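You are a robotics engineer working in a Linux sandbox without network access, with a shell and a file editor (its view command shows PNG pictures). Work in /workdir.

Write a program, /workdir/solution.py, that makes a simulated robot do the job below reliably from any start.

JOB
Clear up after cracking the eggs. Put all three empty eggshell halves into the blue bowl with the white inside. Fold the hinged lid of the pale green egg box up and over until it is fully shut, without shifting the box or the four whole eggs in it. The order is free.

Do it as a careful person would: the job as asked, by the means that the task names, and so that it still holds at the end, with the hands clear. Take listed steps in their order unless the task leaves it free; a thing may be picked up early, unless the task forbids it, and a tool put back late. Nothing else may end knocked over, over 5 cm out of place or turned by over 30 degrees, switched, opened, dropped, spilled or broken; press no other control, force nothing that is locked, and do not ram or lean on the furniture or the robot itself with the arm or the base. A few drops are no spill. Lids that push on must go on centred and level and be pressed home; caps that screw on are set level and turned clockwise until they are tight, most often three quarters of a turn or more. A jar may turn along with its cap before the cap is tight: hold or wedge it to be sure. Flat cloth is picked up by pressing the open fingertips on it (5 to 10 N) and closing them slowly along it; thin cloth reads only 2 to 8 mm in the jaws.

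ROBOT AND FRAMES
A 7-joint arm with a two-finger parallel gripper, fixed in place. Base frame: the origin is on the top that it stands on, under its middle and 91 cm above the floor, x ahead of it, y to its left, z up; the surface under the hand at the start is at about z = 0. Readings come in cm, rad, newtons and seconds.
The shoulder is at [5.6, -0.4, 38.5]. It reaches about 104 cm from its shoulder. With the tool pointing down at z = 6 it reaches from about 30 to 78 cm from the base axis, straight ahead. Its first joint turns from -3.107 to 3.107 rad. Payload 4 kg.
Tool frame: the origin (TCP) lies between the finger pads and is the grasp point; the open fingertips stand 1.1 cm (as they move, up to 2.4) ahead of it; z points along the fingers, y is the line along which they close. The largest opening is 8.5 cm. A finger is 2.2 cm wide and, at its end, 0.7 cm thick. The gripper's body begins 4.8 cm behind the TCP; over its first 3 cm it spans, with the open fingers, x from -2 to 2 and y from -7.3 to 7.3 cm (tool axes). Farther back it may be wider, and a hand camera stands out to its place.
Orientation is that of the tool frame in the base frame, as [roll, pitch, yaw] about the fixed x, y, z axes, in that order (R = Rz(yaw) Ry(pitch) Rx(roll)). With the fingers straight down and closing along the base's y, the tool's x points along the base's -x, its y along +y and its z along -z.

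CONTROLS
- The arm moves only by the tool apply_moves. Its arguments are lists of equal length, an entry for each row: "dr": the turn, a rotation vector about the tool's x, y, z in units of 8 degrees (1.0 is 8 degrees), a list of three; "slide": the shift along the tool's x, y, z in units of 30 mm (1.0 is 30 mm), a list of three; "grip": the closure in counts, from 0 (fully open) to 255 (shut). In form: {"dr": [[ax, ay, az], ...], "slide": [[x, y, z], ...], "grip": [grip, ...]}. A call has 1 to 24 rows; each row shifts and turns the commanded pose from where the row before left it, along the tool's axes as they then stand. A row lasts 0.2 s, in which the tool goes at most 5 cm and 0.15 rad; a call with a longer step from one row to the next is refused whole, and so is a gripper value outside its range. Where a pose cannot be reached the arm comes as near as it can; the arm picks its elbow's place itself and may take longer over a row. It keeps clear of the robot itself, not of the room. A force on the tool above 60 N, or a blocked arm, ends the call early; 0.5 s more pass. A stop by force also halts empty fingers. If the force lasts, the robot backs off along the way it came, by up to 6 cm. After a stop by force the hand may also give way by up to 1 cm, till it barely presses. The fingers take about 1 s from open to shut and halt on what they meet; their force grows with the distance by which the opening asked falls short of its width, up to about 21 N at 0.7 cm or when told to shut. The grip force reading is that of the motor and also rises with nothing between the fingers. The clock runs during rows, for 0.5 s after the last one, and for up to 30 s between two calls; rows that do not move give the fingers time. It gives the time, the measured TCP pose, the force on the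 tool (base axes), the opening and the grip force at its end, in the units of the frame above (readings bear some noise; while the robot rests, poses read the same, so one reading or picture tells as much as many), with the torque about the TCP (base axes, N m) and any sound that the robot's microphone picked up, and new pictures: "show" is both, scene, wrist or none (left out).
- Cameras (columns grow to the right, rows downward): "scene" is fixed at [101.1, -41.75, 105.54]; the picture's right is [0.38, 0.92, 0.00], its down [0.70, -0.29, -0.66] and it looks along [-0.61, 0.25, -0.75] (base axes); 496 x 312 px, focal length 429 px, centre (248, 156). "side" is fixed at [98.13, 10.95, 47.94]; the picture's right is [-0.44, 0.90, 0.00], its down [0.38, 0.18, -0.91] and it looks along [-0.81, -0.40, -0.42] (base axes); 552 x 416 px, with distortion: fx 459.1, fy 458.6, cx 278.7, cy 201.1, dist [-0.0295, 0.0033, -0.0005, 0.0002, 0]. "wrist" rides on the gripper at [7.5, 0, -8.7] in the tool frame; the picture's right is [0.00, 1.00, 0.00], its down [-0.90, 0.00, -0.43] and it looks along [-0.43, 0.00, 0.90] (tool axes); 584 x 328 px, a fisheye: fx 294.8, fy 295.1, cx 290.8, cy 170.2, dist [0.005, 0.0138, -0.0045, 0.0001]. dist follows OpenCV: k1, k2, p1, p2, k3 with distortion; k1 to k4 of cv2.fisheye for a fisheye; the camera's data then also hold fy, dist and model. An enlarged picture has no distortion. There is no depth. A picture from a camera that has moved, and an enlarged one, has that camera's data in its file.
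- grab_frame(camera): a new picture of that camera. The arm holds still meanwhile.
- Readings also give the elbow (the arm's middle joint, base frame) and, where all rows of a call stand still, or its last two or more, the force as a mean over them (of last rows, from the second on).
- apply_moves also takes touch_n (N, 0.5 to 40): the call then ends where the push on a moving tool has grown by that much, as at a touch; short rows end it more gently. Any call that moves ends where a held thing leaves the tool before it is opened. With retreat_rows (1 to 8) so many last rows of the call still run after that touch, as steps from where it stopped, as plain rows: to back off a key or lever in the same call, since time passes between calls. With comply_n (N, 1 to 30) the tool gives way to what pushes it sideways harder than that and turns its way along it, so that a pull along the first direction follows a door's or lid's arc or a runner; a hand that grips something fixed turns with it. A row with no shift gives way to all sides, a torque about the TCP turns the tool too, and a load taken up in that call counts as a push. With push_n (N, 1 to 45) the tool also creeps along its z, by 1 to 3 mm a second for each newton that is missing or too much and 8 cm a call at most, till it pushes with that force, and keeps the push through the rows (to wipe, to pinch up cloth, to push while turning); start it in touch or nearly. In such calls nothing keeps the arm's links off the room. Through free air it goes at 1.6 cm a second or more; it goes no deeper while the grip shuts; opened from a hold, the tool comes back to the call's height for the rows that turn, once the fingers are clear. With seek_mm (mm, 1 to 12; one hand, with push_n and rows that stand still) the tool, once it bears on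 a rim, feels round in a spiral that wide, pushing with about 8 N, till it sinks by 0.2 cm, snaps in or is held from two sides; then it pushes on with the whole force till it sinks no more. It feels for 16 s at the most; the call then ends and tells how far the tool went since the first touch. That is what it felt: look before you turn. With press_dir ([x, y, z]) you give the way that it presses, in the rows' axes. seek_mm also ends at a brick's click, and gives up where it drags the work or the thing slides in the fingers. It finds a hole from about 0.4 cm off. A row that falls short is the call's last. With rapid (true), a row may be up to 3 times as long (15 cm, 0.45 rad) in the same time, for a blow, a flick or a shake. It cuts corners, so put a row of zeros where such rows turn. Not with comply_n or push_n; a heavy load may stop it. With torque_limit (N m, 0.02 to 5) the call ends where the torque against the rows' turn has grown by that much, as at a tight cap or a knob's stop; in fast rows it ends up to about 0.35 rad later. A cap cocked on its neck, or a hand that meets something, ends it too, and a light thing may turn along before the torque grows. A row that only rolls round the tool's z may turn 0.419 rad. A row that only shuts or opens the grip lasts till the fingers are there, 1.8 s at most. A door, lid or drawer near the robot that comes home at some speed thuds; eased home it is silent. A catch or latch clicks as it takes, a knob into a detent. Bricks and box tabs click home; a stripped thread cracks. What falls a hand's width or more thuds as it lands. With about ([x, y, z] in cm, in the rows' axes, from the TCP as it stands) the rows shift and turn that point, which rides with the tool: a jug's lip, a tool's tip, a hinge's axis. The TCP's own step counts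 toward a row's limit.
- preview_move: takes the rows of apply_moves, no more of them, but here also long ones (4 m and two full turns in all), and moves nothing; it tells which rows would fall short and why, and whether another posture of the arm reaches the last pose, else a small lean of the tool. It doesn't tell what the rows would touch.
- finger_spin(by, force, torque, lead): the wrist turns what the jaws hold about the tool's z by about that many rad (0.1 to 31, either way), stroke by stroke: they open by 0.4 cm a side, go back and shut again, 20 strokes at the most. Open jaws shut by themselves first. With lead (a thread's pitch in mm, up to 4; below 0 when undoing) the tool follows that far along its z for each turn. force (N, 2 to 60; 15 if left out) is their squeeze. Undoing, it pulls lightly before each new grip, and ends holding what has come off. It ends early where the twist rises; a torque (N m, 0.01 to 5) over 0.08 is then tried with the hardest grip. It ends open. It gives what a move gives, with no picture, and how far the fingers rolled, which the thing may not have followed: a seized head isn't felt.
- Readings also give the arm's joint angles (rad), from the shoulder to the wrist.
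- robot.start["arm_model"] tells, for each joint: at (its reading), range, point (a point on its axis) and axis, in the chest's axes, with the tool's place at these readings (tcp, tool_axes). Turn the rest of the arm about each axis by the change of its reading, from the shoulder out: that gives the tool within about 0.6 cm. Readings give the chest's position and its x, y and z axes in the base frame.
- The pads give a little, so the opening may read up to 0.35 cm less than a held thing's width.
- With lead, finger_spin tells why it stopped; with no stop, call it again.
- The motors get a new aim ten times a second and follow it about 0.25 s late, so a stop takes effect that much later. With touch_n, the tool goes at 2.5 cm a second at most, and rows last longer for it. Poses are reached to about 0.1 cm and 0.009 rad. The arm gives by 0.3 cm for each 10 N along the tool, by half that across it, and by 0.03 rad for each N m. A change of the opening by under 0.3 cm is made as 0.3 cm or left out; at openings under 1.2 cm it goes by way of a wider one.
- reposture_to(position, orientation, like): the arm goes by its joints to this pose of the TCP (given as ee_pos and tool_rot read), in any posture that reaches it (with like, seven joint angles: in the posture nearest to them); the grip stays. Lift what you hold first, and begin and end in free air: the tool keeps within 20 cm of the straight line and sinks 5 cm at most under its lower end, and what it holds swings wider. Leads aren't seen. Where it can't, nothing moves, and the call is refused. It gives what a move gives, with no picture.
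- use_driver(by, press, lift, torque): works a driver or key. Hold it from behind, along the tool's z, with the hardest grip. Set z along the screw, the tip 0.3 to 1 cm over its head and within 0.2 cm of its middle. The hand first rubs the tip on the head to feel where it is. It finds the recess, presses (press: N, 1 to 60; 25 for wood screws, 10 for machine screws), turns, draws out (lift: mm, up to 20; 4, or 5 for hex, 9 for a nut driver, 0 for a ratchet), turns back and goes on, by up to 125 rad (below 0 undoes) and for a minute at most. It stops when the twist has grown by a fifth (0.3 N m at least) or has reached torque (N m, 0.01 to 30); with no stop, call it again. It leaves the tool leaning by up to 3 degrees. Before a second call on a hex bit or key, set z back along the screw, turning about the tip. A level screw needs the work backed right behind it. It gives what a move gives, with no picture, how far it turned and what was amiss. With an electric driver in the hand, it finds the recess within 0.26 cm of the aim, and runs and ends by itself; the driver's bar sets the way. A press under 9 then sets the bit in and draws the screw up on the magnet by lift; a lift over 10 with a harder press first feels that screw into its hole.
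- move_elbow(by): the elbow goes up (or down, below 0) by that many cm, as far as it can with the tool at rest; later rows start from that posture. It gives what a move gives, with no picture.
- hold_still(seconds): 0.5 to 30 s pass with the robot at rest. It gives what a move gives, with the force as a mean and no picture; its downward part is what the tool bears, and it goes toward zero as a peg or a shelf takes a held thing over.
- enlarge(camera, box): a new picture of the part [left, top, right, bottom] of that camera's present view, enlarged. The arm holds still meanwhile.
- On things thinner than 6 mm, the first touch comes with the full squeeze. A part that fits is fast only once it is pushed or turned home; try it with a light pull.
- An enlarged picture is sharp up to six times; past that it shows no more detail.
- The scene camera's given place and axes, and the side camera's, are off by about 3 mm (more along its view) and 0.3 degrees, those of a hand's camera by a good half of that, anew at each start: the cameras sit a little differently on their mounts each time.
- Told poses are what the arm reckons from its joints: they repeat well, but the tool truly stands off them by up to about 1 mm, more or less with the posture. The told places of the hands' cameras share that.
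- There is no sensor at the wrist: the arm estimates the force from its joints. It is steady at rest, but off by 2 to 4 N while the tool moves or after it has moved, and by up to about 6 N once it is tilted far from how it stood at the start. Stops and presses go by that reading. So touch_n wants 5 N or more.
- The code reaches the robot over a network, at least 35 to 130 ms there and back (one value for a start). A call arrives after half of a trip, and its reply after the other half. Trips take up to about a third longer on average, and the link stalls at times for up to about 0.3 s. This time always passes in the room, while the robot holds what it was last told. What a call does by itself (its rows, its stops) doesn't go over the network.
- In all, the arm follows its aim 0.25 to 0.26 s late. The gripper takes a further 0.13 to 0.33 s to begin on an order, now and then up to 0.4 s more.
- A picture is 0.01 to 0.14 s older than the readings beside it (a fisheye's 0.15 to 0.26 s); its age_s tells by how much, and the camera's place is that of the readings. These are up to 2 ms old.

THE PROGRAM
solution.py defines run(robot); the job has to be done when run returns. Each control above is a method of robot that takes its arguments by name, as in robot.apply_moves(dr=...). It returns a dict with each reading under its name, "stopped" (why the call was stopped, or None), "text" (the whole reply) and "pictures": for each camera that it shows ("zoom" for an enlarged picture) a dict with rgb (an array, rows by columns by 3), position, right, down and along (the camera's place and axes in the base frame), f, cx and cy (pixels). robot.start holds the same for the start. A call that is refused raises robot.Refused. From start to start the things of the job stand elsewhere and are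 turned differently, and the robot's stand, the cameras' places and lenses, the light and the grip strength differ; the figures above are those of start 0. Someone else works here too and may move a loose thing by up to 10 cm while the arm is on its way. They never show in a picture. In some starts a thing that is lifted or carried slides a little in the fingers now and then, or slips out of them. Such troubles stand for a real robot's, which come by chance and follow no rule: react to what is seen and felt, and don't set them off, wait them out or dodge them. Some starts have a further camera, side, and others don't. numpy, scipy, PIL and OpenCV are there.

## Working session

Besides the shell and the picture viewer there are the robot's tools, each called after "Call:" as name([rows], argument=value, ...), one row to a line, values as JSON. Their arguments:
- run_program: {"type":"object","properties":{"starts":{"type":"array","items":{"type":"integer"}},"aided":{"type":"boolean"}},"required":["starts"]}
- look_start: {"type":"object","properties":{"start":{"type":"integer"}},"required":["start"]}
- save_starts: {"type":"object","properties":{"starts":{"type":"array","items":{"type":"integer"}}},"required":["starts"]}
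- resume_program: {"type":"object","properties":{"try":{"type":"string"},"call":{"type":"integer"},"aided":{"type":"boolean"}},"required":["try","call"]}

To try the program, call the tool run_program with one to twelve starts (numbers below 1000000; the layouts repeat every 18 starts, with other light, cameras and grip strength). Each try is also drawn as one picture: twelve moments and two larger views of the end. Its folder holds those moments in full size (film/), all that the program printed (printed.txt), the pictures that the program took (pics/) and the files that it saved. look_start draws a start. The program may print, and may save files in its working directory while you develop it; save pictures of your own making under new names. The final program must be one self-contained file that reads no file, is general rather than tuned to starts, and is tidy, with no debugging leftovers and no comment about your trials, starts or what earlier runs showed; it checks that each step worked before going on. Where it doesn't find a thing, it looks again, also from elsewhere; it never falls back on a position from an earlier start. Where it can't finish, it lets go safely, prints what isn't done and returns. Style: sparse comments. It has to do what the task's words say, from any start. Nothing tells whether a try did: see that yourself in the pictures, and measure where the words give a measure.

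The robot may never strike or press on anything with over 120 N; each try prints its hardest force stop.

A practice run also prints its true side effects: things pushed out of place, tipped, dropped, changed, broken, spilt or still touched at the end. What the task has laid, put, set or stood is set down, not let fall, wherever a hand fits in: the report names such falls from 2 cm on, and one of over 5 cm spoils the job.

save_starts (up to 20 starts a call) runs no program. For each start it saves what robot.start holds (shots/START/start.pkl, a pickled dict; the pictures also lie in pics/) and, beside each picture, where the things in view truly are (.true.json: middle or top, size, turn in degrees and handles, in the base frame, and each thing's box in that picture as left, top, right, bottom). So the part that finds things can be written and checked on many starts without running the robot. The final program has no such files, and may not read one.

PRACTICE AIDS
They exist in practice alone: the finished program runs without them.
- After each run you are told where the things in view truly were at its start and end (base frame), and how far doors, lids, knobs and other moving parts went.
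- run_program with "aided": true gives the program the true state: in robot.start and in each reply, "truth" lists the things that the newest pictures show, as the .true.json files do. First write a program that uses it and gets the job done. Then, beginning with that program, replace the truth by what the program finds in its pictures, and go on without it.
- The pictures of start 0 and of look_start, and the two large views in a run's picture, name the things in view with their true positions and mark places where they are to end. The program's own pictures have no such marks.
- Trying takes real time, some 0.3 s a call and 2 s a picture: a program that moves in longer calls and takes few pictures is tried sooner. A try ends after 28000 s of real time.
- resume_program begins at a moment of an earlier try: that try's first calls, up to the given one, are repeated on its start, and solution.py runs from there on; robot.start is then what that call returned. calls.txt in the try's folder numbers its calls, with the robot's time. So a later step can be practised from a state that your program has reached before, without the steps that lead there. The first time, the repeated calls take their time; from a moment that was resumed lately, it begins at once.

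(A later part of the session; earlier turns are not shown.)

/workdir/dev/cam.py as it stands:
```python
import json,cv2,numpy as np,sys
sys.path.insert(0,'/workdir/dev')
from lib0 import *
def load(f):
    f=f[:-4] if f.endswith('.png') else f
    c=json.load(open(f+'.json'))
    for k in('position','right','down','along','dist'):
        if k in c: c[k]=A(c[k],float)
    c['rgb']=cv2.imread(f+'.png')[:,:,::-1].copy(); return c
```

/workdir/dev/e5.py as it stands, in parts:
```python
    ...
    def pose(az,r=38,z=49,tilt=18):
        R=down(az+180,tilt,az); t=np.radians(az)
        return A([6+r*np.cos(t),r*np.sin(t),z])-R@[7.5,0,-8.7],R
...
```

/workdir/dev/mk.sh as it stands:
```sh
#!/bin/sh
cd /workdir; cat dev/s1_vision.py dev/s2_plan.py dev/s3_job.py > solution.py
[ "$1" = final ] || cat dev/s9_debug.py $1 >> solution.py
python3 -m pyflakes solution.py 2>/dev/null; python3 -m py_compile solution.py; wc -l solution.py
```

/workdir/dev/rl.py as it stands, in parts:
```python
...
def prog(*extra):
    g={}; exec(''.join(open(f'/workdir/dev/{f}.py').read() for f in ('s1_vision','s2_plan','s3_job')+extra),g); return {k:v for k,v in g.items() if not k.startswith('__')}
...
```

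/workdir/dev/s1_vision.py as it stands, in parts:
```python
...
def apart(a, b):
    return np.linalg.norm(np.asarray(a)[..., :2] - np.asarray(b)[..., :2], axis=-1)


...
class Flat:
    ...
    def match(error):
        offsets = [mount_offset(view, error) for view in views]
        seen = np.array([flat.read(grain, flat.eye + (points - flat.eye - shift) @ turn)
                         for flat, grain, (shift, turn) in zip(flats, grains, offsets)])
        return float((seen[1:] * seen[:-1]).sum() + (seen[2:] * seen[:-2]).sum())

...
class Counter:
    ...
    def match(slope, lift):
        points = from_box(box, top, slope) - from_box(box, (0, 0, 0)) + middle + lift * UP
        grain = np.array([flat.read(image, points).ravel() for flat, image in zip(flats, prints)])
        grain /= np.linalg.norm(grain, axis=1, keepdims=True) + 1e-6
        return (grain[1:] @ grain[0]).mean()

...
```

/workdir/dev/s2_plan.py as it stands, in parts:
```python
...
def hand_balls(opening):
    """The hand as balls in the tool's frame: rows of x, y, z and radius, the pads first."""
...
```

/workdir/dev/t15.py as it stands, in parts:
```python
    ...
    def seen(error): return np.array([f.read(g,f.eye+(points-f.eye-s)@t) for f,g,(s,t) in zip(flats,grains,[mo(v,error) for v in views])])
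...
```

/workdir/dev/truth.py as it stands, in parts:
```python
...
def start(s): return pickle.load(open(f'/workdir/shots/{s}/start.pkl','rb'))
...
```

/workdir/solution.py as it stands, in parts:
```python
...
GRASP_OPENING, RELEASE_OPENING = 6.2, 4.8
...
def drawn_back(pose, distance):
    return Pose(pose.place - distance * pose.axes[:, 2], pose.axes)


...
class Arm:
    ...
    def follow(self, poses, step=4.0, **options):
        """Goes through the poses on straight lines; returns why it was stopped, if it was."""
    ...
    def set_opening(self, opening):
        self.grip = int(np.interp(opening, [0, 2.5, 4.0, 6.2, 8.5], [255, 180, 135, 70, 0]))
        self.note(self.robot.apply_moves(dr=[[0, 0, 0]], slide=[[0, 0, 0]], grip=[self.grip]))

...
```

View /workdir/dev/v.png

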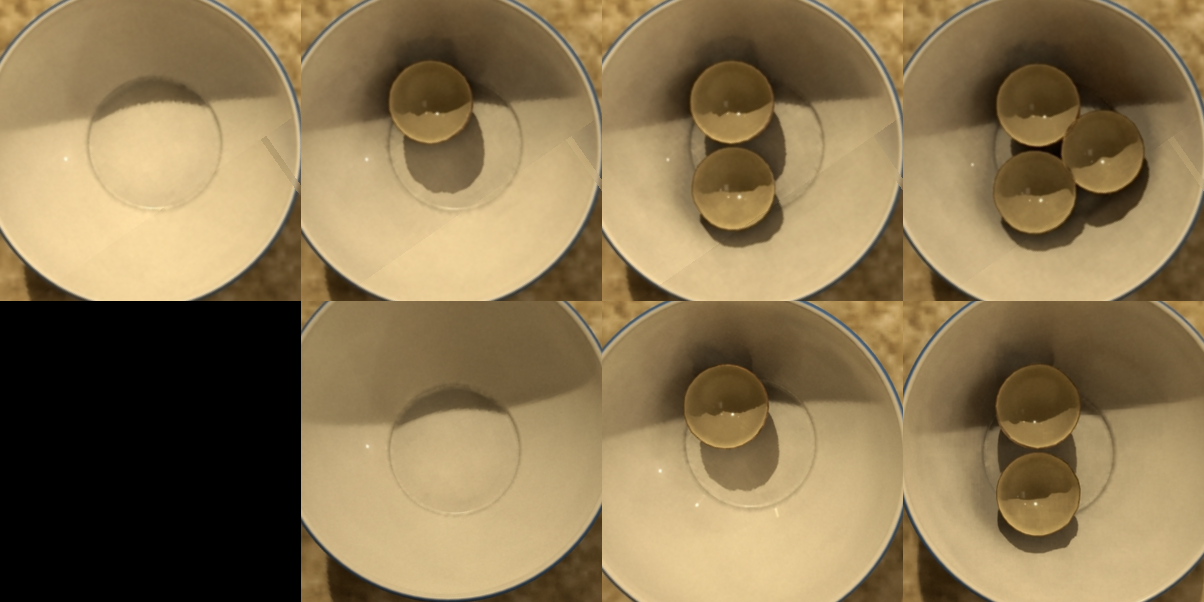

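```bash
cd /workdir/dev && cat > t31.py <<'E'
from rl import *
import pickle
globals().update(prog())
def fk(m,q):
    R=np.eye(3); t=np.zeros(3)
    for p,a,q0,qq in zip(m['point'],m['axis'],m['at'],q):
        r=Rotation.from_rotvec(np.array(a)*(qq-q0)).as_matrix(); p=np.array(p)
        t=t+R@(p-r@p); R=R@r
    return R@m['tcp']+t+[0,0,38.48], R@np.array(m['tool_axes']).T
if __name__=='__main__':
    m=pickle.load(open('/workdir/shots/0/start.pkl','rb'))['arm_model']
    for i in range(36):
        s=pickle.load(open(f'/workdir/shots/{i}/start.pkl','rb'))
        print(i,s['ee_pos'],np.array(s['joint angles']),s['elbow'])
    B=hand_balls(8.5); seen=set()
    for f in sorted(glob.glob('/workdir/runs/0[23]*/log.txt'))[::-1]:
        L=[l for l in open(f) if re.match(r'[12] (apply|repos)',l)][:2]
        st=int(re.search(r'start(\d+)',f).group(1))
        if len(L)<2 or 'repos' not in L[1] or st in seen: continue
        seen.add(st)
        q=[np.array(re.search(r' q \[([^\]]*)\]',l).group(1).split(),float) for l in L]
        P=[fk(m,q[0]+(q[1]-q[0])*u) for u in np.linspace(0,1,41)]
        low=min((p+B[:,:3]@R.T)[:,2].__sub__(B[:,3]).min() for p,R in P)
        print(st%18,st,q[0],'low %.1f'%low,'dev %.1f'%max(apart(p,P[0][0]) for p,R in P))
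E
python3 t31.py
```

```text
0 [34.27, -30.7, 36.91] [-0.79  0.29  0.05  1.63 -0.02  1.22 -2.29] [14.19, -9.01, 78.79]
1 [8.66, -48.6, 30.34] [-1.46  0.51  0.09  1.52 -0.05  1.11 -1.58] [7.7, -20.4, 75.21]
2 [51.27, -18.1, 36.77] [ 0.06  0.51  0.72  1.41 -0.34  1.35 -2.47] [26.99, 0.5, 74.99]
3 [49.65, -3.22, 37.72] [ 0.57  0.44  0.97  1.57 -0.37  1.33 -2.7 ] [21.79, 9.21, 76.4]
4 [44.57, -13.8, 36.49] [ 0.35  0.38  0.98  1.69 -0.33  1.25 -2.45] [21.21, 4.8, 77.41]
5 [46.16, -28.59, 35.35] [-0.4   0.49  0.36  1.41 -0.17  1.27 -2.37] [24.11, -8.2, 75.59]
6 [29.55, -45.6, 30.35] [-1.06  0.56  0.06  1.42 -0.04  1.16 -2.02] [16.49, -19.99, 74.0]
7 [-5.33, -48.12, 33.12] [-1.76  0.5   0.06  1.44 -0.03  1.2  -1.31] [1.62, -19.6, 75.41]
8 [53.58, -8.84, 28.87] [ 0.34  0.63  0.87  1.58 -0.51  1.18 -2.51] [29.9, 7.7, 72.19]
9 [28.99, -41.81, 28.85] [-1.04  0.5   0.04  1.58 -0.02  1.05 -2.05] [15.78, -17.81, 75.29]
10 [42.87, -28.91, 30.93] [-0.5   0.46  0.25  1.59 -0.12  1.1  -2.36] [22.41, -9.7, 76.0]
11 [50.62, -7.64, 36.06] [ 0.36  0.45  0.8   1.55 -0.33  1.28 -2.65] [23.8, 5.91, 76.19]
12 [53.17, -11.24, 30.33] [ 0.3   0.61  0.88  1.55 -0.5   1.21 -2.47] [29.8, 6.51, 72.6]
13 [29.97, -39.26, 31.99] [-0.95  0.43  0.11  1.59 -0.05  1.12 -2.07] [15.9, -14.7, 76.7]
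14 [46.64, 3.85, 38.8] [-0.65  0.47 -1.1   1.59  0.42  1.35  2.63] [20.2, -11.8, 76.31]
15 [42.53, -17.2, 38.28] [ 0.01  0.27  0.59  1.66 -0.16  1.26 -2.53] [17.59, -0.51, 78.89]
16 [16.66, -42.82, 32.16] [-1.28  0.39  0.07  1.65 -0.03  1.1  -1.78] [10.1, -15.6, 77.3]
17 [53.33, -10.65, 33.0] [ 0.31  0.58  0.89  1.5  -0.46  1.28 -2.51] [28.7, 6.51, 73.3]
18 [13.21, -35.25, 37.65] [-1.32  0.16  0.06  1.78 -0.01  1.2  -1.76] [7.11, -6.51, 80.01]
19 [34.32, -39.54, 37.15] [-0.66  0.47  0.47  1.4  -0.21  1.32 -2.01] [20.79, -12.21, 75.9]
20 [54.0, -6.0, 33.13] [ 0.42  0.58  0.9   1.5  -0.47  1.28 -2.61] [27.9, 8.8, 73.3]
21 [55.64, -12.19, 33.35] [ 0.23  0.63  0.84  1.4  -0.47  1.32 -2.52] [30.5, 4.99, 72.31]
22 [30.73, -34.21, 34.99] [-0.88  0.32  0.09  1.66 -0.03  1.17 -2.16] [14.09, -10.69, 78.38]
23 [50.95, -18.88, 34.83] [ 0.02  0.52  0.69  1.45 -0.34  1.29 -2.45] [27.31, -0.18, 74.79]
24 [37.03, -23.7, 31.78] [-0.41  0.29  0.32  1.83 -0.1   1.04 -2.38] [17.0, -5.41, 78.7]
25 [37.44, -26.74, 34.73] [-0.56  0.3   0.2   1.7  -0.07  1.15 -2.37] [16.51, -7.2, 78.61]
26 [48.78, -14.31, 35.8] [ 0.18  0.44  0.76  1.56 -0.31  1.26 -2.52] [24.11, 2.61, 76.42]
27 [24.79, -38.73, 32.57] [-1.07  0.36  0.07  1.68 -0.03  1.1  -1.99] [12.8, -13.4, 77.79]
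28 [9.0, -47.06, 33.26] [-1.46  0.45  0.07  1.52 -0.03  1.17 -1.6 ] [7.39, -18.09, 76.41]
29 [23.11, -49.69, 28.28] [-1.2   0.61  0.07  1.41 -0.04  1.12 -1.87] [14.2, -22.79, 72.9]
30 [45.51, 6.47, 38.94] [-0.39  0.33 -0.75  1.62  0.23  1.29  2.75] [17.79, -5.71, 78.51]
31 [21.35, -40.72, 34.07] [-1.15  0.36  0.08  1.63 -0.03  1.15 -1.9 ] [11.51, -13.83, 77.89]
32 [53.52, -5.03, 37.74] [ 0.38  0.5   0.79  1.42 -0.35  1.37 -2.72] [25.2, 6.91, 75.3]
33 [50.45, -2.37, 38.2] [-0.78  0.7  -1.35  1.48  0.68  1.5   2.58] [24.19, -19.61, 71.0]
34 [34.17, -34.43, 28.26] [-0.83  0.45  0.07  1.71 -0.04  0.99 -2.22] [17.81, -13.83, 76.39]
35 [50.79, 19.36, 33.8] [-0.01  0.57 -0.7   1.44  0.38  1.26  2.42] [28.5, -0.92, 74.01]
13 45013 [-1.32  0.56 -1.86  2.01  0.8   1.12  2.34] low 30.0 dev 5.0
1 45001 [ 0.68 -0.1   0.81  2.05  0.12  0.84 -3.06] low 36.2 dev 3.0
14 9014 [-1.24 -0.05  0.1   2.04  0.01  0.83 -1.81] low 35.8 dev 2.8
8 9008 [-1.29  0.28 -1.73  2.    0.44  0.91  2.52] low 32.4 dev 3.0
5 9005 [ 0.78 -0.12  0.93  2.06  0.16  0.84 -3.07] low 36.1 dev 3.1
2 9002 [-0.13 -0.06  0.41  2.04  0.04  0.84 -2.61] low 36.0 dev 2.9
14 1022 [-1.35 -0.05  0.09  2.04  0.01  0.83 -1.7 ] low 35.8 dev 3.2
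13 1021 [ 0.35 -0.09  0.71  2.05  0.08  0.83 -2.81] low 36.2 dev 3.1
13 9013 [-0.15 -0.06  0.46  2.04  0.04  0.84 -2.55] low 35.9 dev 2.8
1 9001 [-1.22 -0.05  0.09  2.04  0.01  0.84 -1.84] low 35.7 dev 2.9
11 1019 [ 0.46 -0.09  0.69  2.05  0.09  0.83 -2.96] low 36.2 dev 3.1
16 9016 [-0.33 -0.06  0.3   2.04  0.03  0.84 -2.52] low 36.0 dev 2.7
15 9015 [-1.12 -0.05  0.18  2.04  0.01  0.83 -1.84] low 35.8 dev 2.9
7 9007 [-0.99 -0.05  0.07  2.03  0.01  0.84 -2.08] low 36.1 dev 2.9
6 9006 [ 0.28 -0.08  0.67  2.05  0.08  0.83 -2.8 ] low 36.0 dev 3.0
3 9003 [ 0.14 -0.07  0.58  2.05  0.07  0.84 -2.75] low 35.9 dev 2.6
0 9000 [-0.62 -0.05  0.13  2.04  0.    0.83 -2.4 ] low 35.8 dev 3.2
12 9012 [ 0.76 -0.11  0.9   2.05  0.14  0.84 -3.07] low 36.3 dev 3.1
10 9010 [-0.24 -0.06  0.36  2.04  0.03  0.84 -2.56] low 36.0 dev 2.8
9 9009 [-1.06 -0.05  0.12  2.03  0.01  0.84 -1.97] low 36.0 dev 3.4
1 7201 [ 0.43 -0.09  0.75  2.06  0.1   0.83 -2.87] low 35.9 dev 2.7
3 90003 [-0.35 -0.06  0.3   2.04  0.03  0.83 -2.5 ] low 35.9 dev 3.1
11 80021 [ 0.56 -0.1   0.85  2.05  0.12  0.84 -2.9 ] low 36.2 dev 3.0
11 7013 [ 1.48  0.43  2.02  2.07 -0.62  1.05 -2.36] low 30.2 dev 3.3
5 654323 [-0.84 -0.04  0.08  2.03  0.01  0.84 -2.23] low 35.8 dev 2.8
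8 6002 [ 0.29 -0.08  0.67  2.05  0.08  0.84 -2.8 ] low 35.9 dev 3.1
9 5013 [ 0.59 -0.09  0.71  2.05  0.1   0.84 -3.06] low 36.2 dev 2.8
14 4010 [-1.4  -0.04 -0.08  2.03 -0.01  0.84 -1.83] low 35.7 dev 2.7
13 3001 [-1.49  0.15 -1.7   2.    0.24  0.85  2.82] low 33.5 dev 3.3
2 2000 [-1.07 -0.05  0.08  2.04  0.    0.84 -2.  ] low 35.7 dev 2.8
13 123457 [-0.93 -0.05  0.14  2.04  0.01  0.83 -2.08] low 35.8 dev 2.8
7 43 [-1.6  -0.05  0.09  2.04  0.01  0.83 -1.45] low 35.8 dev 2.8
5 41 [-0.4  -0.06  0.27  2.04  0.03  0.84 -2.48] low 35.9 dev 2.8
0 36 [ 0.39 -0.09  0.75  2.06  0.11  0.83 -2.83] low 35.9 dev 2.7
12 1020 [-1.44  0.44 -1.8   2.01  0.66  1.01  2.52] low 30.8 dev 3.8
8 1016 [ 1.83 -0.65  1.15  2.06  0.85  1.21  2.2 ] low 37.0 dev 4.8
7 1015 [-1.96 -0.05  0.1   2.04  0.01  0.84 -1.08] low 35.8 dev 2.8
4 1012 [-1.54 -0.04  0.1   2.03  0.01  0.84 -1.51] low 35.7 dev 2.9
2 1010 [ 0.27 -0.06  0.36  2.04  0.03  0.84 -3.06] low 35.9 dev 3.2
17 53 [ 0.35 -0.09  0.71  2.05  0.09  0.83 -2.82] low 36.2 dev 3.1
10 46 [-1.25 -0.05  0.05  2.04  0.01  0.83 -1.84] low 35.8 dev 2.7
6 42 [ 0.08 -0.07  0.56  2.05  0.05  0.83 -2.68] low 35.9 dev 2.9
1 37 [-1.27 -0.05  0.09  2.04  0.    0.84 -1.78] low 35.7 dev 2.5
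16 34 [-0.8  -0.05  0.09  2.04  0.    0.83 -2.26] low 35.8 dev 3.1
14 32 [ 0.22 -0.05  0.31  2.04  0.03  0.84 -3.06] low 35.9 dev 2.8
13 31 [-1.11 -0.05  0.09  2.04  0.01  0.83 -1.94] low 35.8 dev 3.2
12 30 [-0.63 -0.04 -0.74  2.02 -0.06  0.83  3.06] low 35.8 dev 2.9
10 28 [-1.41 -0.05  0.1   2.04  0.01  0.83 -1.64] low 35.8 dev 2.7
6 24 [-0.34 -0.06  0.3   2.04  0.02  0.83 -2.5 ] low 35.9 dev 3.4
4 22 [-0.86 -0.05  0.09  2.04  0.01  0.84 -2.2 ] low 35.7 dev 2.8
1 19 [-0.46 -0.07  0.47  2.05  0.05  0.84 -2.24] low 35.9 dev 2.4
9 9 [-1.   -0.05  0.07  2.04  0.    0.83 -2.08] low 35.8 dev 2.8
3 3 [ 0.01 -0.04  0.09  2.03  0.    0.84 -3.06] low 35.9 dev 2.9
3 21 [ 0.78 -0.12  0.94  2.05  0.16  0.84 -3.06] low 36.4 dev 3.1
```

```bash
cd /workdir/dev && cat > t32.py <<'E'
from rl import *
import sys
for f in sorted(glob.glob('/workdir/runs/*/log.txt')):
    T=[json.loads(l[4:]) for l in open(f) if l.startswith('  T ')]
    if not T: continue
    def sig(t):
        s=''
        for o in t:
            if o['name']=='egg shell': s+='s'
            elif o['name']=='egg bowl': s+='B'
            elif o['name']=='egg box lid': s+='L'
        return s
    seq=[]
    for i,t in enumerate(T):
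        if not seq or seq[-1][0]!=sig(t): seq.append((sig(t),i))
    print(f.split('/')[3],len(T),seq[:7])
E
python3 t32.py | cut -c1-200
```

```text
008_start0 41 [('sBssL', 0)]
009_start0 2 [('sBssL', 0)]
009_start35 2 [('sBssL', 0)]
011_start0 32 [('sBssL', 0)]
011_start15 32 [('sBssL', 0)]
011_start16 37 [('sBssL', 0), ('sBsLs', 32), ('sBsL', 36)]
011_start3 32 [('sBssL', 0), ('sBsL', 13), ('sBsLs', 15), ('sBsL', 23), ('sBsLs', 25), ('sBsL', 30)]
011_start7 43 [('sBssL', 0), ('sBsL', 13), ('sBsLs', 14), ('sBsL', 16), ('sBsLs', 18), ('sBssL', 20)]
011_start9 32 [('sBssL', 0)]
017_start16 6 [('sBssL', 0)]
017_start3 6 [('sBssL', 0)]
019_start21 13 [('sBssL', 0), ('sBsL', 7), ('sBsLs', 9)]
019_start3 13 [('sBssL', 0)]
019_start9 13 [('sBssL', 0), ('sBsL', 7), ('sBsLs', 9)]
020_start21 26 [('sBssL', 0), ('sBsL', 7), ('sBsLs', 9), ('sBsL', 14), ('sBsLs', 16), ('sBsL', 24)]
020_start3 26 [('sBssL', 0), ('sBsL', 14), ('sBsLs', 16), ('sBsL', 24)]
020_start9 26 [('sBssL', 0)]
021_start19 21 [('sBssL', 0)]
021_start22 21 [('sBssL', 0)]
021_start24 21 [('sBssL', 0)]
021_start28 21 [('sBssL', 0)]
021_start30 21 [('sBssL', 0)]
021_start31 21 [('sBssL', 0)]
021_start32 21 [('sBssL', 0)]
021_start34 21 [('sBssL', 0)]
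022_start36 62 [('sBssL', 0)]
022_start37 62 [('sBssL', 0)]
022_start41 62 [('sBssL', 0)]
022_start42 62 [('sBssL', 0)]
022_start43 62 [('sBssL', 0)]
022_start46 62 [('sBssL', 0)]
022_start53 62 [('sBssL', 0)]
023_start1010 100 [('sBssL', 0)]
023_start1012 100 [('sBssL', 0)]
023_start1015 100 [('sBssL', 0)]
023_start1016 111 [('sBssL', 0)]
023_start1019 157 [('sBssL', 0)]
023_start1020 100 [('sBssL', 0)]
023_start1021 163 [('sBssL', 0)]
023_start1022 109 [('sBssL', 0), ('sBsL', 101), ('sBsLs', 102), ('sBsL', 107)]
024_start1019 8 [('sBssL', 0)]
024_start1020 8 [('sBssL', 0)]
024_start1021 8 [('sBssL', 0)]
024_start36 8 [('sBssL', 0)]
024_start41 8 [('sBssL', 0)]
024_start43 8 [('sBssL', 0)]
029_start1019 76 [('sBssL', 0)]
029_start1021 96 [('sBssL', 0)]
029_start1022 163 [('sBssL', 0), ('', 43), ('sBssL', 57)]
029_start9001 76 [('sBssL', 0)]
029_start9005 139 [('sBssL', 0)]
029_start9013 76 [('sBssL', 0)]
030_start1021 76 [('sBssL', 0)]
030_start1022 76 [('sBssL', 0)]
030_start9002 76 [('sBssL', 0)]
030_start9005 76 [('sBssL', 0)]
030_start9008 76 [('sBssL', 0)]
030_start9014 76 [('sBssL', 0), ('sBsL', 68), ('sBsLs', 69), ('sBsL', 74)]
033_start45001 62 [('sBssL', 0)]
033_start45013 62 [('sBssL', 0)]
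```

```bash
cd /workdir/dev && cat > t33.py <<'E'
from rl import *
for f in sorted(glob.glob('/workdir/runs/*/log.txt')):
    T=[json.loads(l[4:]) for l in open(f) if l.startswith('  T ')]
    T=[t for t in T if t]
    if len(T)<5: continue
    last=None
    out=[]
    for t in T:
        b=[o for o in t if o['name']=='egg bowl'][0]['centre']
        sig=''.join({'egg shell':'s','egg bowl':'B','egg box lid':'L'}.get(o['name'],'') for o in t)
        sh=[(round(float(np.hypot(o['centre'][0]-b[0],o['centre'][1]-b[1])),2),o['centre'][2],round(o['foot_top_z'][1]-o['foot_top_z'][0],1),o.get('tilt')) for o in t if o['name']=='egg shell']
        if len(sh)==3: last=(sig,sh)
    if last and sum(s[0]<6 for s in last[1])>=2: print(f.split('/')[3],last[0],' | '.join('r%.2f z%.1f h%.1f t%s'%s for s in last[1]))
E
python3 t33.py
```

```text
011_start0 sBssL r2.60 z2.3 h3.1 t0 | r2.15 z2.2 h2.9 t3 | r2.51 z2.2 h2.9 t0
011_start15 sBssL r2.53 z2.3 h3.1 t1 | r1.92 z2.2 h2.9 t3 | r2.34 z2.2 h3.1 t2
011_start16 sBsLs r1.97 z2.2 h2.9 t0 | r2.63 z2.2 h3.1 t6 | r2.51 z2.4 h3.8 t8
011_start3 sBsLs r2.01 z2.2 h2.9 t0 | r2.30 z2.2 h4.5 t32 | r2.60 z2.3 h3.1 t0
011_start7 sBssL r2.56 z2.4 h3.5 t5 | r1.35 z2.3 h6.1 t55 | r2.56 z2.2 h6.1 t56
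011_start9 sBssL r2.36 z2.3 h3.1 t0 | r2.00 z2.1 h2.7 t0 | r2.20 z2.2 h2.9 t2
020_start21 sBsLs r2.06 z2.2 h2.9 t0 | r2.41 z2.2 h5.4 t35 | r2.10 z2.3 h3.3 t2
020_start3 sBsLs r2.04 z2.2 h2.9 t0 | r2.19 z2.2 h4.8 t35 | r2.27 z2.4 h3.4 t4
020_start9 sBssL r1.99 z2.4 h3.7 t7 | r2.19 z2.1 h2.7 t0 | r2.14 z2.3 h3.1 t3
022_start36 sBssL r2.24 z2.3 h3.1 t0 | r2.00 z2.2 h5.4 t35 | r2.50 z2.2 h2.9 t0
022_start37 sBssL r2.28 z2.3 h3.1 t0 | r2.40 z2.1 h2.7 t0 | r2.51 z2.2 h2.9 t0
022_start41 sBssL r2.35 z2.3 h3.1 t0 | r2.34 z2.2 h4.8 t31 | r1.75 z2.3 h3.8 t10
022_start42 sBssL r2.53 z2.3 h3.1 t0 | r2.20 z2.1 h2.7 t0 | r2.38 z2.3 h4.8 t30
022_start43 sBssL r2.19 z2.3 h3.1 t0 | r2.61 z2.1 h2.7 t0 | r2.38 z2.2 h2.9 t0
022_start46 sBssL r2.33 z2.4 h3.3 t4 | r2.09 z2.2 h5.5 t35 | r2.19 z2.3 h3.3 t5
022_start53 sBssL r2.15 z2.4 h3.3 t3 | r2.32 z2.2 h4.9 t35 | r2.36 z2.2 h2.9 t1
023_start1010 sBssL r2.52 z2.3 h3.1 t0 | r2.35 z2.2 h5.7 t56 | r2.46 z2.2 h2.9 t0
023_start1012 sBssL r1.97 z2.7 h4.2 t167 | r2.52 z2.2 h2.9 t2 | r2.75 z2.4 h6.4 t61
023_start1015 sBssL r2.19 z2.3 h5.5 t55 | r2.33 z2.6 h4.0 t161 | r2.40 z2.3 h5.3 t35
023_start1016 sBssL r1.50 z2.4 h5.1 t80 | r2.40 z2.2 h6.0 t56 | r2.44 z2.3 h4.7 t28
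023_start1019 sBssL r2.58 z2.3 h5.9 t62 | r2.51 z2.1 h2.7 t0 | r2.02 z2.3 h4.2 t14
023_start1020 sBssL r2.66 z2.4 h5.1 t80 | r2.53 z2.1 h2.7 t0 | r2.64 z2.3 h3.2 t3
023_start1021 sBssL r2.15 z2.3 h5.4 t43 | r7.30 z1.4 h5.5 t40 | r1.92 z2.2 h2.9 t0
023_start1022 sBsLs r2.61 z2.2 h5.8 t57 | r2.62 z2.2 h3.1 t6 | r2.39 z2.4 h5.6 t77
029_start1019 sBssL r2.12 z2.3 h6.2 t56 | r2.06 z2.2 h2.9 t2 | r2.65 z2.2 h2.9 t1
029_start1021 sBssL r2.32 z2.3 h3.1 t0 | r2.31 z2.2 h5.2 t32 | r2.20 z2.3 h6.2 t56
029_start1022 sBssL r2.25 z2.3 h3.1 t0 | r11.04 z1.4 h5.4 t55 | r1.66 z2.3 h5.5 t55
029_start9001 sBssL r2.20 z2.4 h5.0 t57 | r2.19 z2.1 h2.7 t0 | r2.62 z2.3 h3.2 t4
029_start9005 sBssL r2.47 z2.3 h3.1 t0 | r21.35 z1.5 h6.1 t56 | r2.30 z2.2 h5.5 t35
029_start9013 sBssL r2.31 z2.3 h6.2 t56 | r1.57 z2.1 h2.7 t0 | r2.47 z2.3 h3.6 t10
030_start1021 sBssL r2.24 z2.3 h3.1 t0 | r2.13 z2.2 h3.0 t4 | r2.55 z2.3 h5.6 t54
030_start1022 sBssL r2.55 z2.3 h3.1 t0 | r1.66 z2.2 h5.4 t35 | r2.22 z2.3 h3.3 t5
030_start9002 sBssL r2.30 z2.3 h3.1 t1 | r2.16 z2.2 h3.4 t7 | r2.28 z2.2 h5.5 t35
030_start9005 sBssL r2.46 z2.3 h3.1 t0 | r2.41 z2.1 h4.9 t35 | r2.56 z2.3 h4.9 t31
030_start9008 sBssL r2.06 z2.4 h5.1 t35 | r2.26 z2.1 h2.7 t0 | r2.41 z2.3 h5.4 t31
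030_start9014 sBsLs r2.26 z2.2 h6.1 t52 | r2.67 z2.3 h6.1 t56 | r2.73 z2.4 h6.3 t66
033_start45001 sBssL r2.01 z2.4 h3.3 t3 | r2.20 z2.2 h3.4 t7 | r2.25 z2.3 h3.3 t5
033_start45013 sBssL r2.53 z2.3 h3.1 t1 | r2.12 z2.1 h2.7 t0 | r2.40 z2.2 h3.1 t2
```

```bash
cd /workdir && cat > dev/e9.py <<'E'


def run(robot):
    def show(tag, o):
        t = [x for x in o.get("truth", []) if x["name"] in ("egg shell", "egg bowl", "egg box lid")]
        print(tag, arm.reply["ee_pos"], arm.reply["ft_force"], arm.reply["gripper_width"], "|",
              " ".join("%s%s t%s y%s" % (x["name"][4:6], x["centre"], x.get("tilt"), x.get("yaw")) for x in t))
    arm = Arm(robot)
    print(arm.pose.axes)
    show("start", robot.start)
    show("pic", robot.grab_frame(camera="wrist"))
    arm.set_opening(RELEASE_OPENING)
    show("open", robot.grab_frame(camera="wrist"))
    for i in range(6):
        arm.follow([drawn_back(arm.pose, 0.6)])
        show("up", robot.grab_frame(camera="wrist"))
E
dev/mk.sh dev/e9.py; sed -n '320,334p' runs/032_start45001/calls.txt
```

```text
988 solution.py
320 418.5 s apply_moves
321 422.5 s apply_moves
322 424.4 s apply_moves
323 426.2 s apply_moves
324 433.2 s reposture_to
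325 434.3 s hold_still
326 434.4 s grab_frame
327 434.5 s enlarge
328 435.9 s apply_moves
329 440.1 s apply_moves
330 441.3 s apply_moves
331 443.3 s apply_moves
332 450.0 s reposture_to
333 451.6 s apply_moves
334 454.6 s reposture_to
```

Call:
resume_program(try="032_start45001", call=329, aided=true)

```text
start 45001: the program ran to its end; ended at 447 s after 15 calls; force stops 0; side effects: egg shell was pushed out of place; picture: runs/034_start45001/film.png
truly, at the start (base frame, cm): egg shell middle [46.3, -9.3, 3.7], turned 160.0 degrees; egg bowl middle [22.0, -32.0, 3.4], turned 180.0 degrees; egg shell middle [20.9, -16.3, 1.3], turned -81.0 degrees; egg shell middle [23.0, -8.4, 1.4], turned -8.0 degrees; egg box lid middle [39.8, -29.0, 4.1], turned to 150.0 degrees (shut 0.0, open 150.0); waffle iron lid middle [55.0, 16.5, 19.5], turned to 122.0 degrees (shut 0.0, open 122.0); cutting board middle [51.5, -1.2, 1.1], turned 178.0 degrees; dishcloth middle [49.8, 5.1, 2.8], its own corners [[57.8, 12.1, 2.5], [42.8, 12.8, 2.5], [42.4, 12.2, 3.1], [57.5, 11.9, 3.1]], 53% lying open; egg middle [53.5, -29.0, 3.2], turned -155.0 degrees; egg middle [48.5, -29.0, 3.1], turned -95.0 degrees; waffle iron plug middle [76.5, -19.7, 6.2], turned 180.0 degrees; egg box middle [51.0, -29.0, 1.7], turned 90.0 degrees; waffle iron cord middle [69.3, 2.4, 0.5]; egg middle [53.4, -34.1, 3.1], turned 85.0 degrees; egg middle [48.5, -34.1, 3.2], turned 144.0 degrees; dial middle [52.0, -47.0, 4.8], turned to 0.0 degrees (shut 0.0, open 355.0)
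truly, at the end (base frame, cm): egg shell middle [24.2, -32.4, 2.3], turned -163.0 degrees; egg bowl middle [22.2, -32.3, 3.4], turned 177.0 degrees; egg shell middle [21.2, -34.3, 2.1], turned 6.0 degrees; egg box lid middle [51.0, -29.0, 5.9], turned to -0.0 degrees (shut 0.0, open 150.0); egg shell middle [21.3, -30.0, 2.3], turned 104.0 degrees; cane syrup bottle middle [20.5, -47.0, 8.3], turned -100.0 degrees; cane syrup bottle flip lid middle [20.4, -47.0, 17.1], turned to -0.0 degrees (shut 0.0, open 150.0); measuring jug middle [34.0, -50.0, 7.3], turned 20.0 degrees; egg middle [48.5, -34.1, 3.2], turned 144.0 degrees; egg middle [48.5, -29.1, 3.1], turned -95.0 degrees; egg box middle [51.0, -29.0, 1.7], turned 90.0 degrees; egg middle [53.4, -34.1, 3.1], turned 85.0 degrees; egg middle [53.5, -29.0, 3.2], turned -155.0 degrees; dial middle [52.0, -47.0, 4.8], turned to 0.0 degrees (shut 0.0, open 355.0); kitchen timer middle [52.0, -47.0, 1.7], turned -150.0 degrees; kitchen roll middle [24.0, -64.0, 11.5], turned 180.0 degrees
truly, parts that move: egg box lid turns from 0 (shut) to 150 (open) degrees: 150 at the start, -0 to 150 on the way, -0 at the end; waffle iron lid turns from 0 (shut) to 122 (open) degrees: 122 at the start, 122 to 122 on the way, 122 at the end; dial turns from 0 (shut) to 355 (open) degrees: 0 at the start, 0 to 0 on the way, 0 at the end; cane syrup bottle flip lid turns from 0 (shut) to 150 (open) degrees: -0 at the start, -0 to -0 on the way, -0 at the end
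[[-1.   -0.02 -0.03]
 [-0.02  1.    0.06]
 [ 0.02  0.06 -1.  ]]
start [24.41, -32.34, 4.16] [0.1, -0.3, 2.5] 4.0 | sh[21.1, -29.8, 2.3] t0 y101.0 bo[22.0, -32.0, 3.4] t0 y180.0 sh[21.1, -34.1, 2.1] t0 y7.0 sh[24.1, -32.2, 2.4] t14 y-159.0 bo[51.0, -29.0, 5.9] tNone yNone
pic [24.41, -32.34, 4.16] [0.1, -0.3, 2.5] 4.0 | sh[21.1, -29.8, 2.3] t0 y101.0 bo[22.0, -32.0, 3.4] t0 y180.0 sh[21.1, -34.1, 2.1] t0 y7.0 sh[24.1, -32.2, 2.4] t14 y-159.0 bo[51.0, -29.0, 5.9] tNone yNone
open [24.4, -32.3, 4.04] [0.5, -0.1, 1.2] 4.85 | sh[24.2, -32.3, 2.3] t11 y-163.0 bo[22.2, -32.3, 3.4] t0 y177.0 sh[21.2, -34.3, 2.1] t0 y6.0 bo[51.0, -29.0, 5.9] tNone yNone sh[21.3, -30.0, 2.3] t1 y103.0
up [24.44, -32.39, 4.67] [-0.1, 0.0, 0.7] 4.88 | sh[24.2, -32.3, 2.3] t11 y-163.0 bo[22.2, -32.3, 3.4] t0 y177.0 sh[21.2, -34.3, 2.1] t0 y6.0 bo[51.0, -29.0, 5.9] tNone yNone sh[21.3, -30.0, 2.3] t1 y103.0
up [24.4, -32.35, 5.27] [1.4, 1.0, -2.2] 4.88 | sh[24.2, -32.3, 2.3] t11 y-163.0 bo[22.2, -32.3, 3.4] t0 y177.0 sh[21.2, -34.3, 2.1] t0 y6.0 bo[51.0, -29.0, 5.9] tNone yNone sh[21.3, -30.0, 2.3] t1 y104.0
up [24.42, -32.47, 5.87] [1.1, 1.5, -1.3] 4.88 | sh[24.2, -32.4, 2.3] t11 y-163.0 bo[22.2, -32.3, 3.4] t0 y177.0 sh[21.2, -34.3, 2.1] t0 y6.0 bo[51.0, -29.0, 5.9] tNone yNone sh[21.3, -30.0, 2.3] t0 y104.0
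up [24.51, -32.37, 6.42] [2.5, -0.5, -1.0] 4.88 | sh[24.2, -32.4, 2.3] t11 y-163.0 bo[22.2, -32.3, 3.4] t0 y177.0 sh[21.2, -34.3, 2.1] t0 y6.0 bo[51.0, -29.0, 5.9] tNone yNone sh[21.3, -30.0, 2.3] t0 y104.0
up [24.53, -32.46, 7.03] [2.3, 0.2, 0.1] 4.88 | sh[24.2, -32.4, 2.3] t11 y-163.0 bo[22.2, -32.3, 3.4] t0 y177.0 sh[21.2, -34.3, 2.1] t0 y6.0 bo[51.0, -29.0, 5.9] tNone yNone sh[21.3, -30.0, 2.3] t0 y104.0
up [24.55, -32.57, 7.7] [-0.3, 1.0, -2.2] 4.88 | sh[24.2, -32.4, 2.3] t11 y-163.0 bo[22.2, -32.3, 3.4] t0 y177.0 sh[21.2, -34.3, 2.1] t0 y6.0 bo[51.0, -29.0, 5.9] tNone yNone sh[21.3, -30.0, 2.3] t0 y104.0
```

```bash
cd /workdir && cat > dev/e9.py <<'E'


def run(robot):
    def show(tag, o):
        t = [x for x in o.get("truth", []) if x["name"] in ("egg shell", "egg bowl", "egg box lid")]
        print(tag, arm.reply["ee_pos"], arm.reply["ft_force"], arm.reply["gripper_width"], arm.reply["gripper_force"], "|",
              " ".join("%s%s t%s y%s" % (x["name"][4:6], x["centre"], x.get("tilt"), x.get("yaw")) for x in t))
    arm = Arm(robot)
    arm.grip = int(np.interp(3.4, [0, 2.5, 4.0, 6.2, 8.5], [255, 180, 135, 70, 0]))
    show("start", robot.start)
    arm.follow([drawn_back(arm.pose, 0.4)])
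    show("up", robot.grab_frame(camera="wrist"))
    arm.set_opening(4.5)
    show("open", robot.grab_frame(camera="wrist"))
    for i in range(5):
        arm.follow([drawn_back(arm.pose, 0.6)])
        show("up", robot.grab_frame(camera="wrist"))
E
dev/mk.sh dev/e9.py
```

```text
989 solution.py
```

Call:
resume_program(try="032_start45001", call=329, aided=true)

```text
start 45001: the program ran to its end; ended at 447 s after 14 calls; force stops 0; side effects: none; picture: runs/035_start45001/film.png
truly, at the start (base frame, cm): egg shell middle [46.3, -9.3, 3.7], turned 160.0 degrees; egg bowl middle [22.0, -32.0, 3.4], turned 180.0 degrees; egg shell middle [20.9, -16.3, 1.3], turned -81.0 degrees; egg shell middle [23.0, -8.4, 1.4], turned -8.0 degrees; egg box lid middle [39.8, -29.0, 4.1], turned to 150.0 degrees (shut 0.0, open 150.0); waffle iron lid middle [55.0, 16.5, 19.5], turned to 122.0 degrees (shut 0.0, open 122.0); cutting board middle [51.5, -1.2, 1.1], turned 178.0 degrees; dishcloth middle [49.8, 5.1, 2.8], its own corners [[57.8, 12.1, 2.5], [42.8, 12.8, 2.5], [42.4, 12.2, 3.1], [57.5, 11.9, 3.1]], 53% lying open; egg middle [53.5, -29.0, 3.2], turned -155.0 degrees; egg middle [48.5, -29.0, 3.1], turned -95.0 degrees; waffle iron plug middle [76.5, -19.7, 6.2], turned 180.0 degrees; egg box middle [51.0, -29.0, 1.7], turned 90.0 degrees; waffle iron cord middle [69.3, 2.4, 0.5]; egg middle [53.4, -34.1, 3.1], turned 85.0 degrees; egg middle [48.5, -34.1, 3.2], turned 144.0 degrees; dial middle [52.0, -47.0, 4.8], turned to 0.0 degrees (shut 0.0, open 355.0)
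truly, at the end (base frame, cm): egg shell middle [21.1, -29.8, 2.3], turned 101.0 degrees; egg bowl middle [22.0, -32.0, 3.4], turned 180.0 degrees; egg shell middle [21.1, -34.1, 2.1], turned 8.0 degrees; egg shell middle [24.3, -32.3, 2.3], turned -167.0 degrees; egg box lid middle [51.0, -29.0, 5.9], turned to -0.0 degrees (shut 0.0, open 150.0); cane syrup bottle middle [20.5, -47.0, 8.3], turned -100.0 degrees; cane syrup bottle flip lid middle [20.4, -47.0, 17.1], turned to -0.0 degrees (shut 0.0, open 150.0); measuring jug middle [34.0, -50.0, 7.3], turned 20.0 degrees; egg box middle [51.0, -29.0, 1.7], turned 90.0 degrees; dial middle [52.0, -47.0, 4.8], turned to 0.0 degrees (shut 0.0, open 355.0); kitchen timer middle [52.0, -47.0, 1.7], turned -150.0 degrees; kitchen roll middle [24.0, -64.0, 11.5], turned 180.0 degrees; lid middle [49.0, -65.0, 9.5], turned -170.0 degrees; baking powder tin middle [49.0, -65.0, 5.0], turned -170.0 degrees; cutting board middle [51.5, -1.2, 1.1], turned 178.0 degrees
truly, parts that move: egg box lid turns from 0 (shut) to 150 (open) degrees: 150 at the start, -0 to 150 on the way, -0 at the end; waffle iron lid turns from 0 (shut) to 122 (open) degrees: 122 at the start, 122 to 122 on the way, 122 at the end; dial turns from 0 (shut) to 355 (open) degrees: 0 at the start, 0 to 0 on the way, 0 at the end; cane syrup bottle flip lid turns from 0 (shut) to 150 (open) degrees: -0 at the start, -0 to -0 on the way, -0 at the end
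start [24.4, -32.25, 4.13] [-0.1, 0.2, 1.5] 3.95 15.1 | sh[21.1, -29.8, 2.3] t0 y101.0 bo[22.0, -32.0, 3.4] t0 y180.0 sh[21.1, -34.1, 2.1] t0 y8.0 sh[24.0, -32.1, 2.4] t12 y-165.0 bo[51.0, -29.0, 5.9] tNone yNone
up [24.43, -32.42, 4.44] [1.6, 0.6, -1.0] 3.95 16.0 | sh[21.1, -29.8, 2.3] t0 y101.0 bo[22.0, -32.0, 3.4] t0 y180.0 sh[21.1, -34.1, 2.1] t0 y8.0 sh[24.1, -32.2, 2.7] t12 y-165.0 bo[51.0, -29.0, 5.9] tNone yNone
open [24.46, -32.36, 4.46] [0.2, 0.5, -0.8] 4.53 0.1 | sh[21.1, -29.8, 2.3] t0 y101.0 bo[22.0, -32.0, 3.4] t0 y180.0 sh[21.1, -34.1, 2.1] t0 y8.0 sh[24.3, -32.3, 2.3] t3 y-167.0 bo[51.0, -29.0, 5.9] tNone yNone
up [24.45, -32.35, 5.03] [0.3, 0.0, -0.3] 4.55 0.0 | sh[21.1, -29.8, 2.3] t0 y101.0 bo[22.0, -32.0, 3.4] t0 y180.0 sh[21.1, -34.1, 2.1] t0 y8.0 sh[24.3, -32.3, 2.3] t3 y-167.0 bo[51.0, -29.0, 5.9] tNone yNone
up [24.47, -32.39, 5.65] [1.1, 0.4, -1.0] 4.55 0.1 | sh[21.1, -29.8, 2.3] t0 y101.0 bo[22.0, -32.0, 3.4] t0 y180.0 sh[21.1, -34.1, 2.1] t0 y8.0 sh[24.3, -32.3, 2.3] t3 y-167.0 bo[51.0, -29.0, 5.9] tNone yNone
up [24.46, -32.44, 6.26] [2.7, 0.0, -1.2] 4.55 0.0 | sh[21.1, -29.8, 2.3] t0 y101.0 bo[22.0, -32.0, 3.4] t0 y180.0 sh[21.1, -34.1, 2.1] t0 y8.0 sh[24.3, -32.3, 2.3] t3 y-167.0 bo[51.0, -29.0, 5.9] tNone yNone
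up [24.47, -32.42, 6.89] [2.4, -0.7, 0.2] 4.55 0.0 | sh[21.1, -29.8, 2.3] t0 y101.0 bo[22.0, -32.0, 3.4] t0 y180.0 sh[21.1, -34.1, 2.1] t0 y8.0 sh[24.3, -32.3, 2.3] t3 y-167.0 bo[51.0, -29.0, 5.9] tNone yNone
up [24.47, -32.55, 7.42] [0.9, 0.7, -1.2] 4.55 0.1 | sh[21.1, -29.8, 2.3] t0 y101.0 bo[22.0, -32.0, 3.4] t0 y180.0 sh[21.1, -34.1, 2.1] t0 y8.0 sh[24.3, -32.3, 2.3] t3 y-167.0 bo[51.0, -29.0, 5.9] tNone yNone
```

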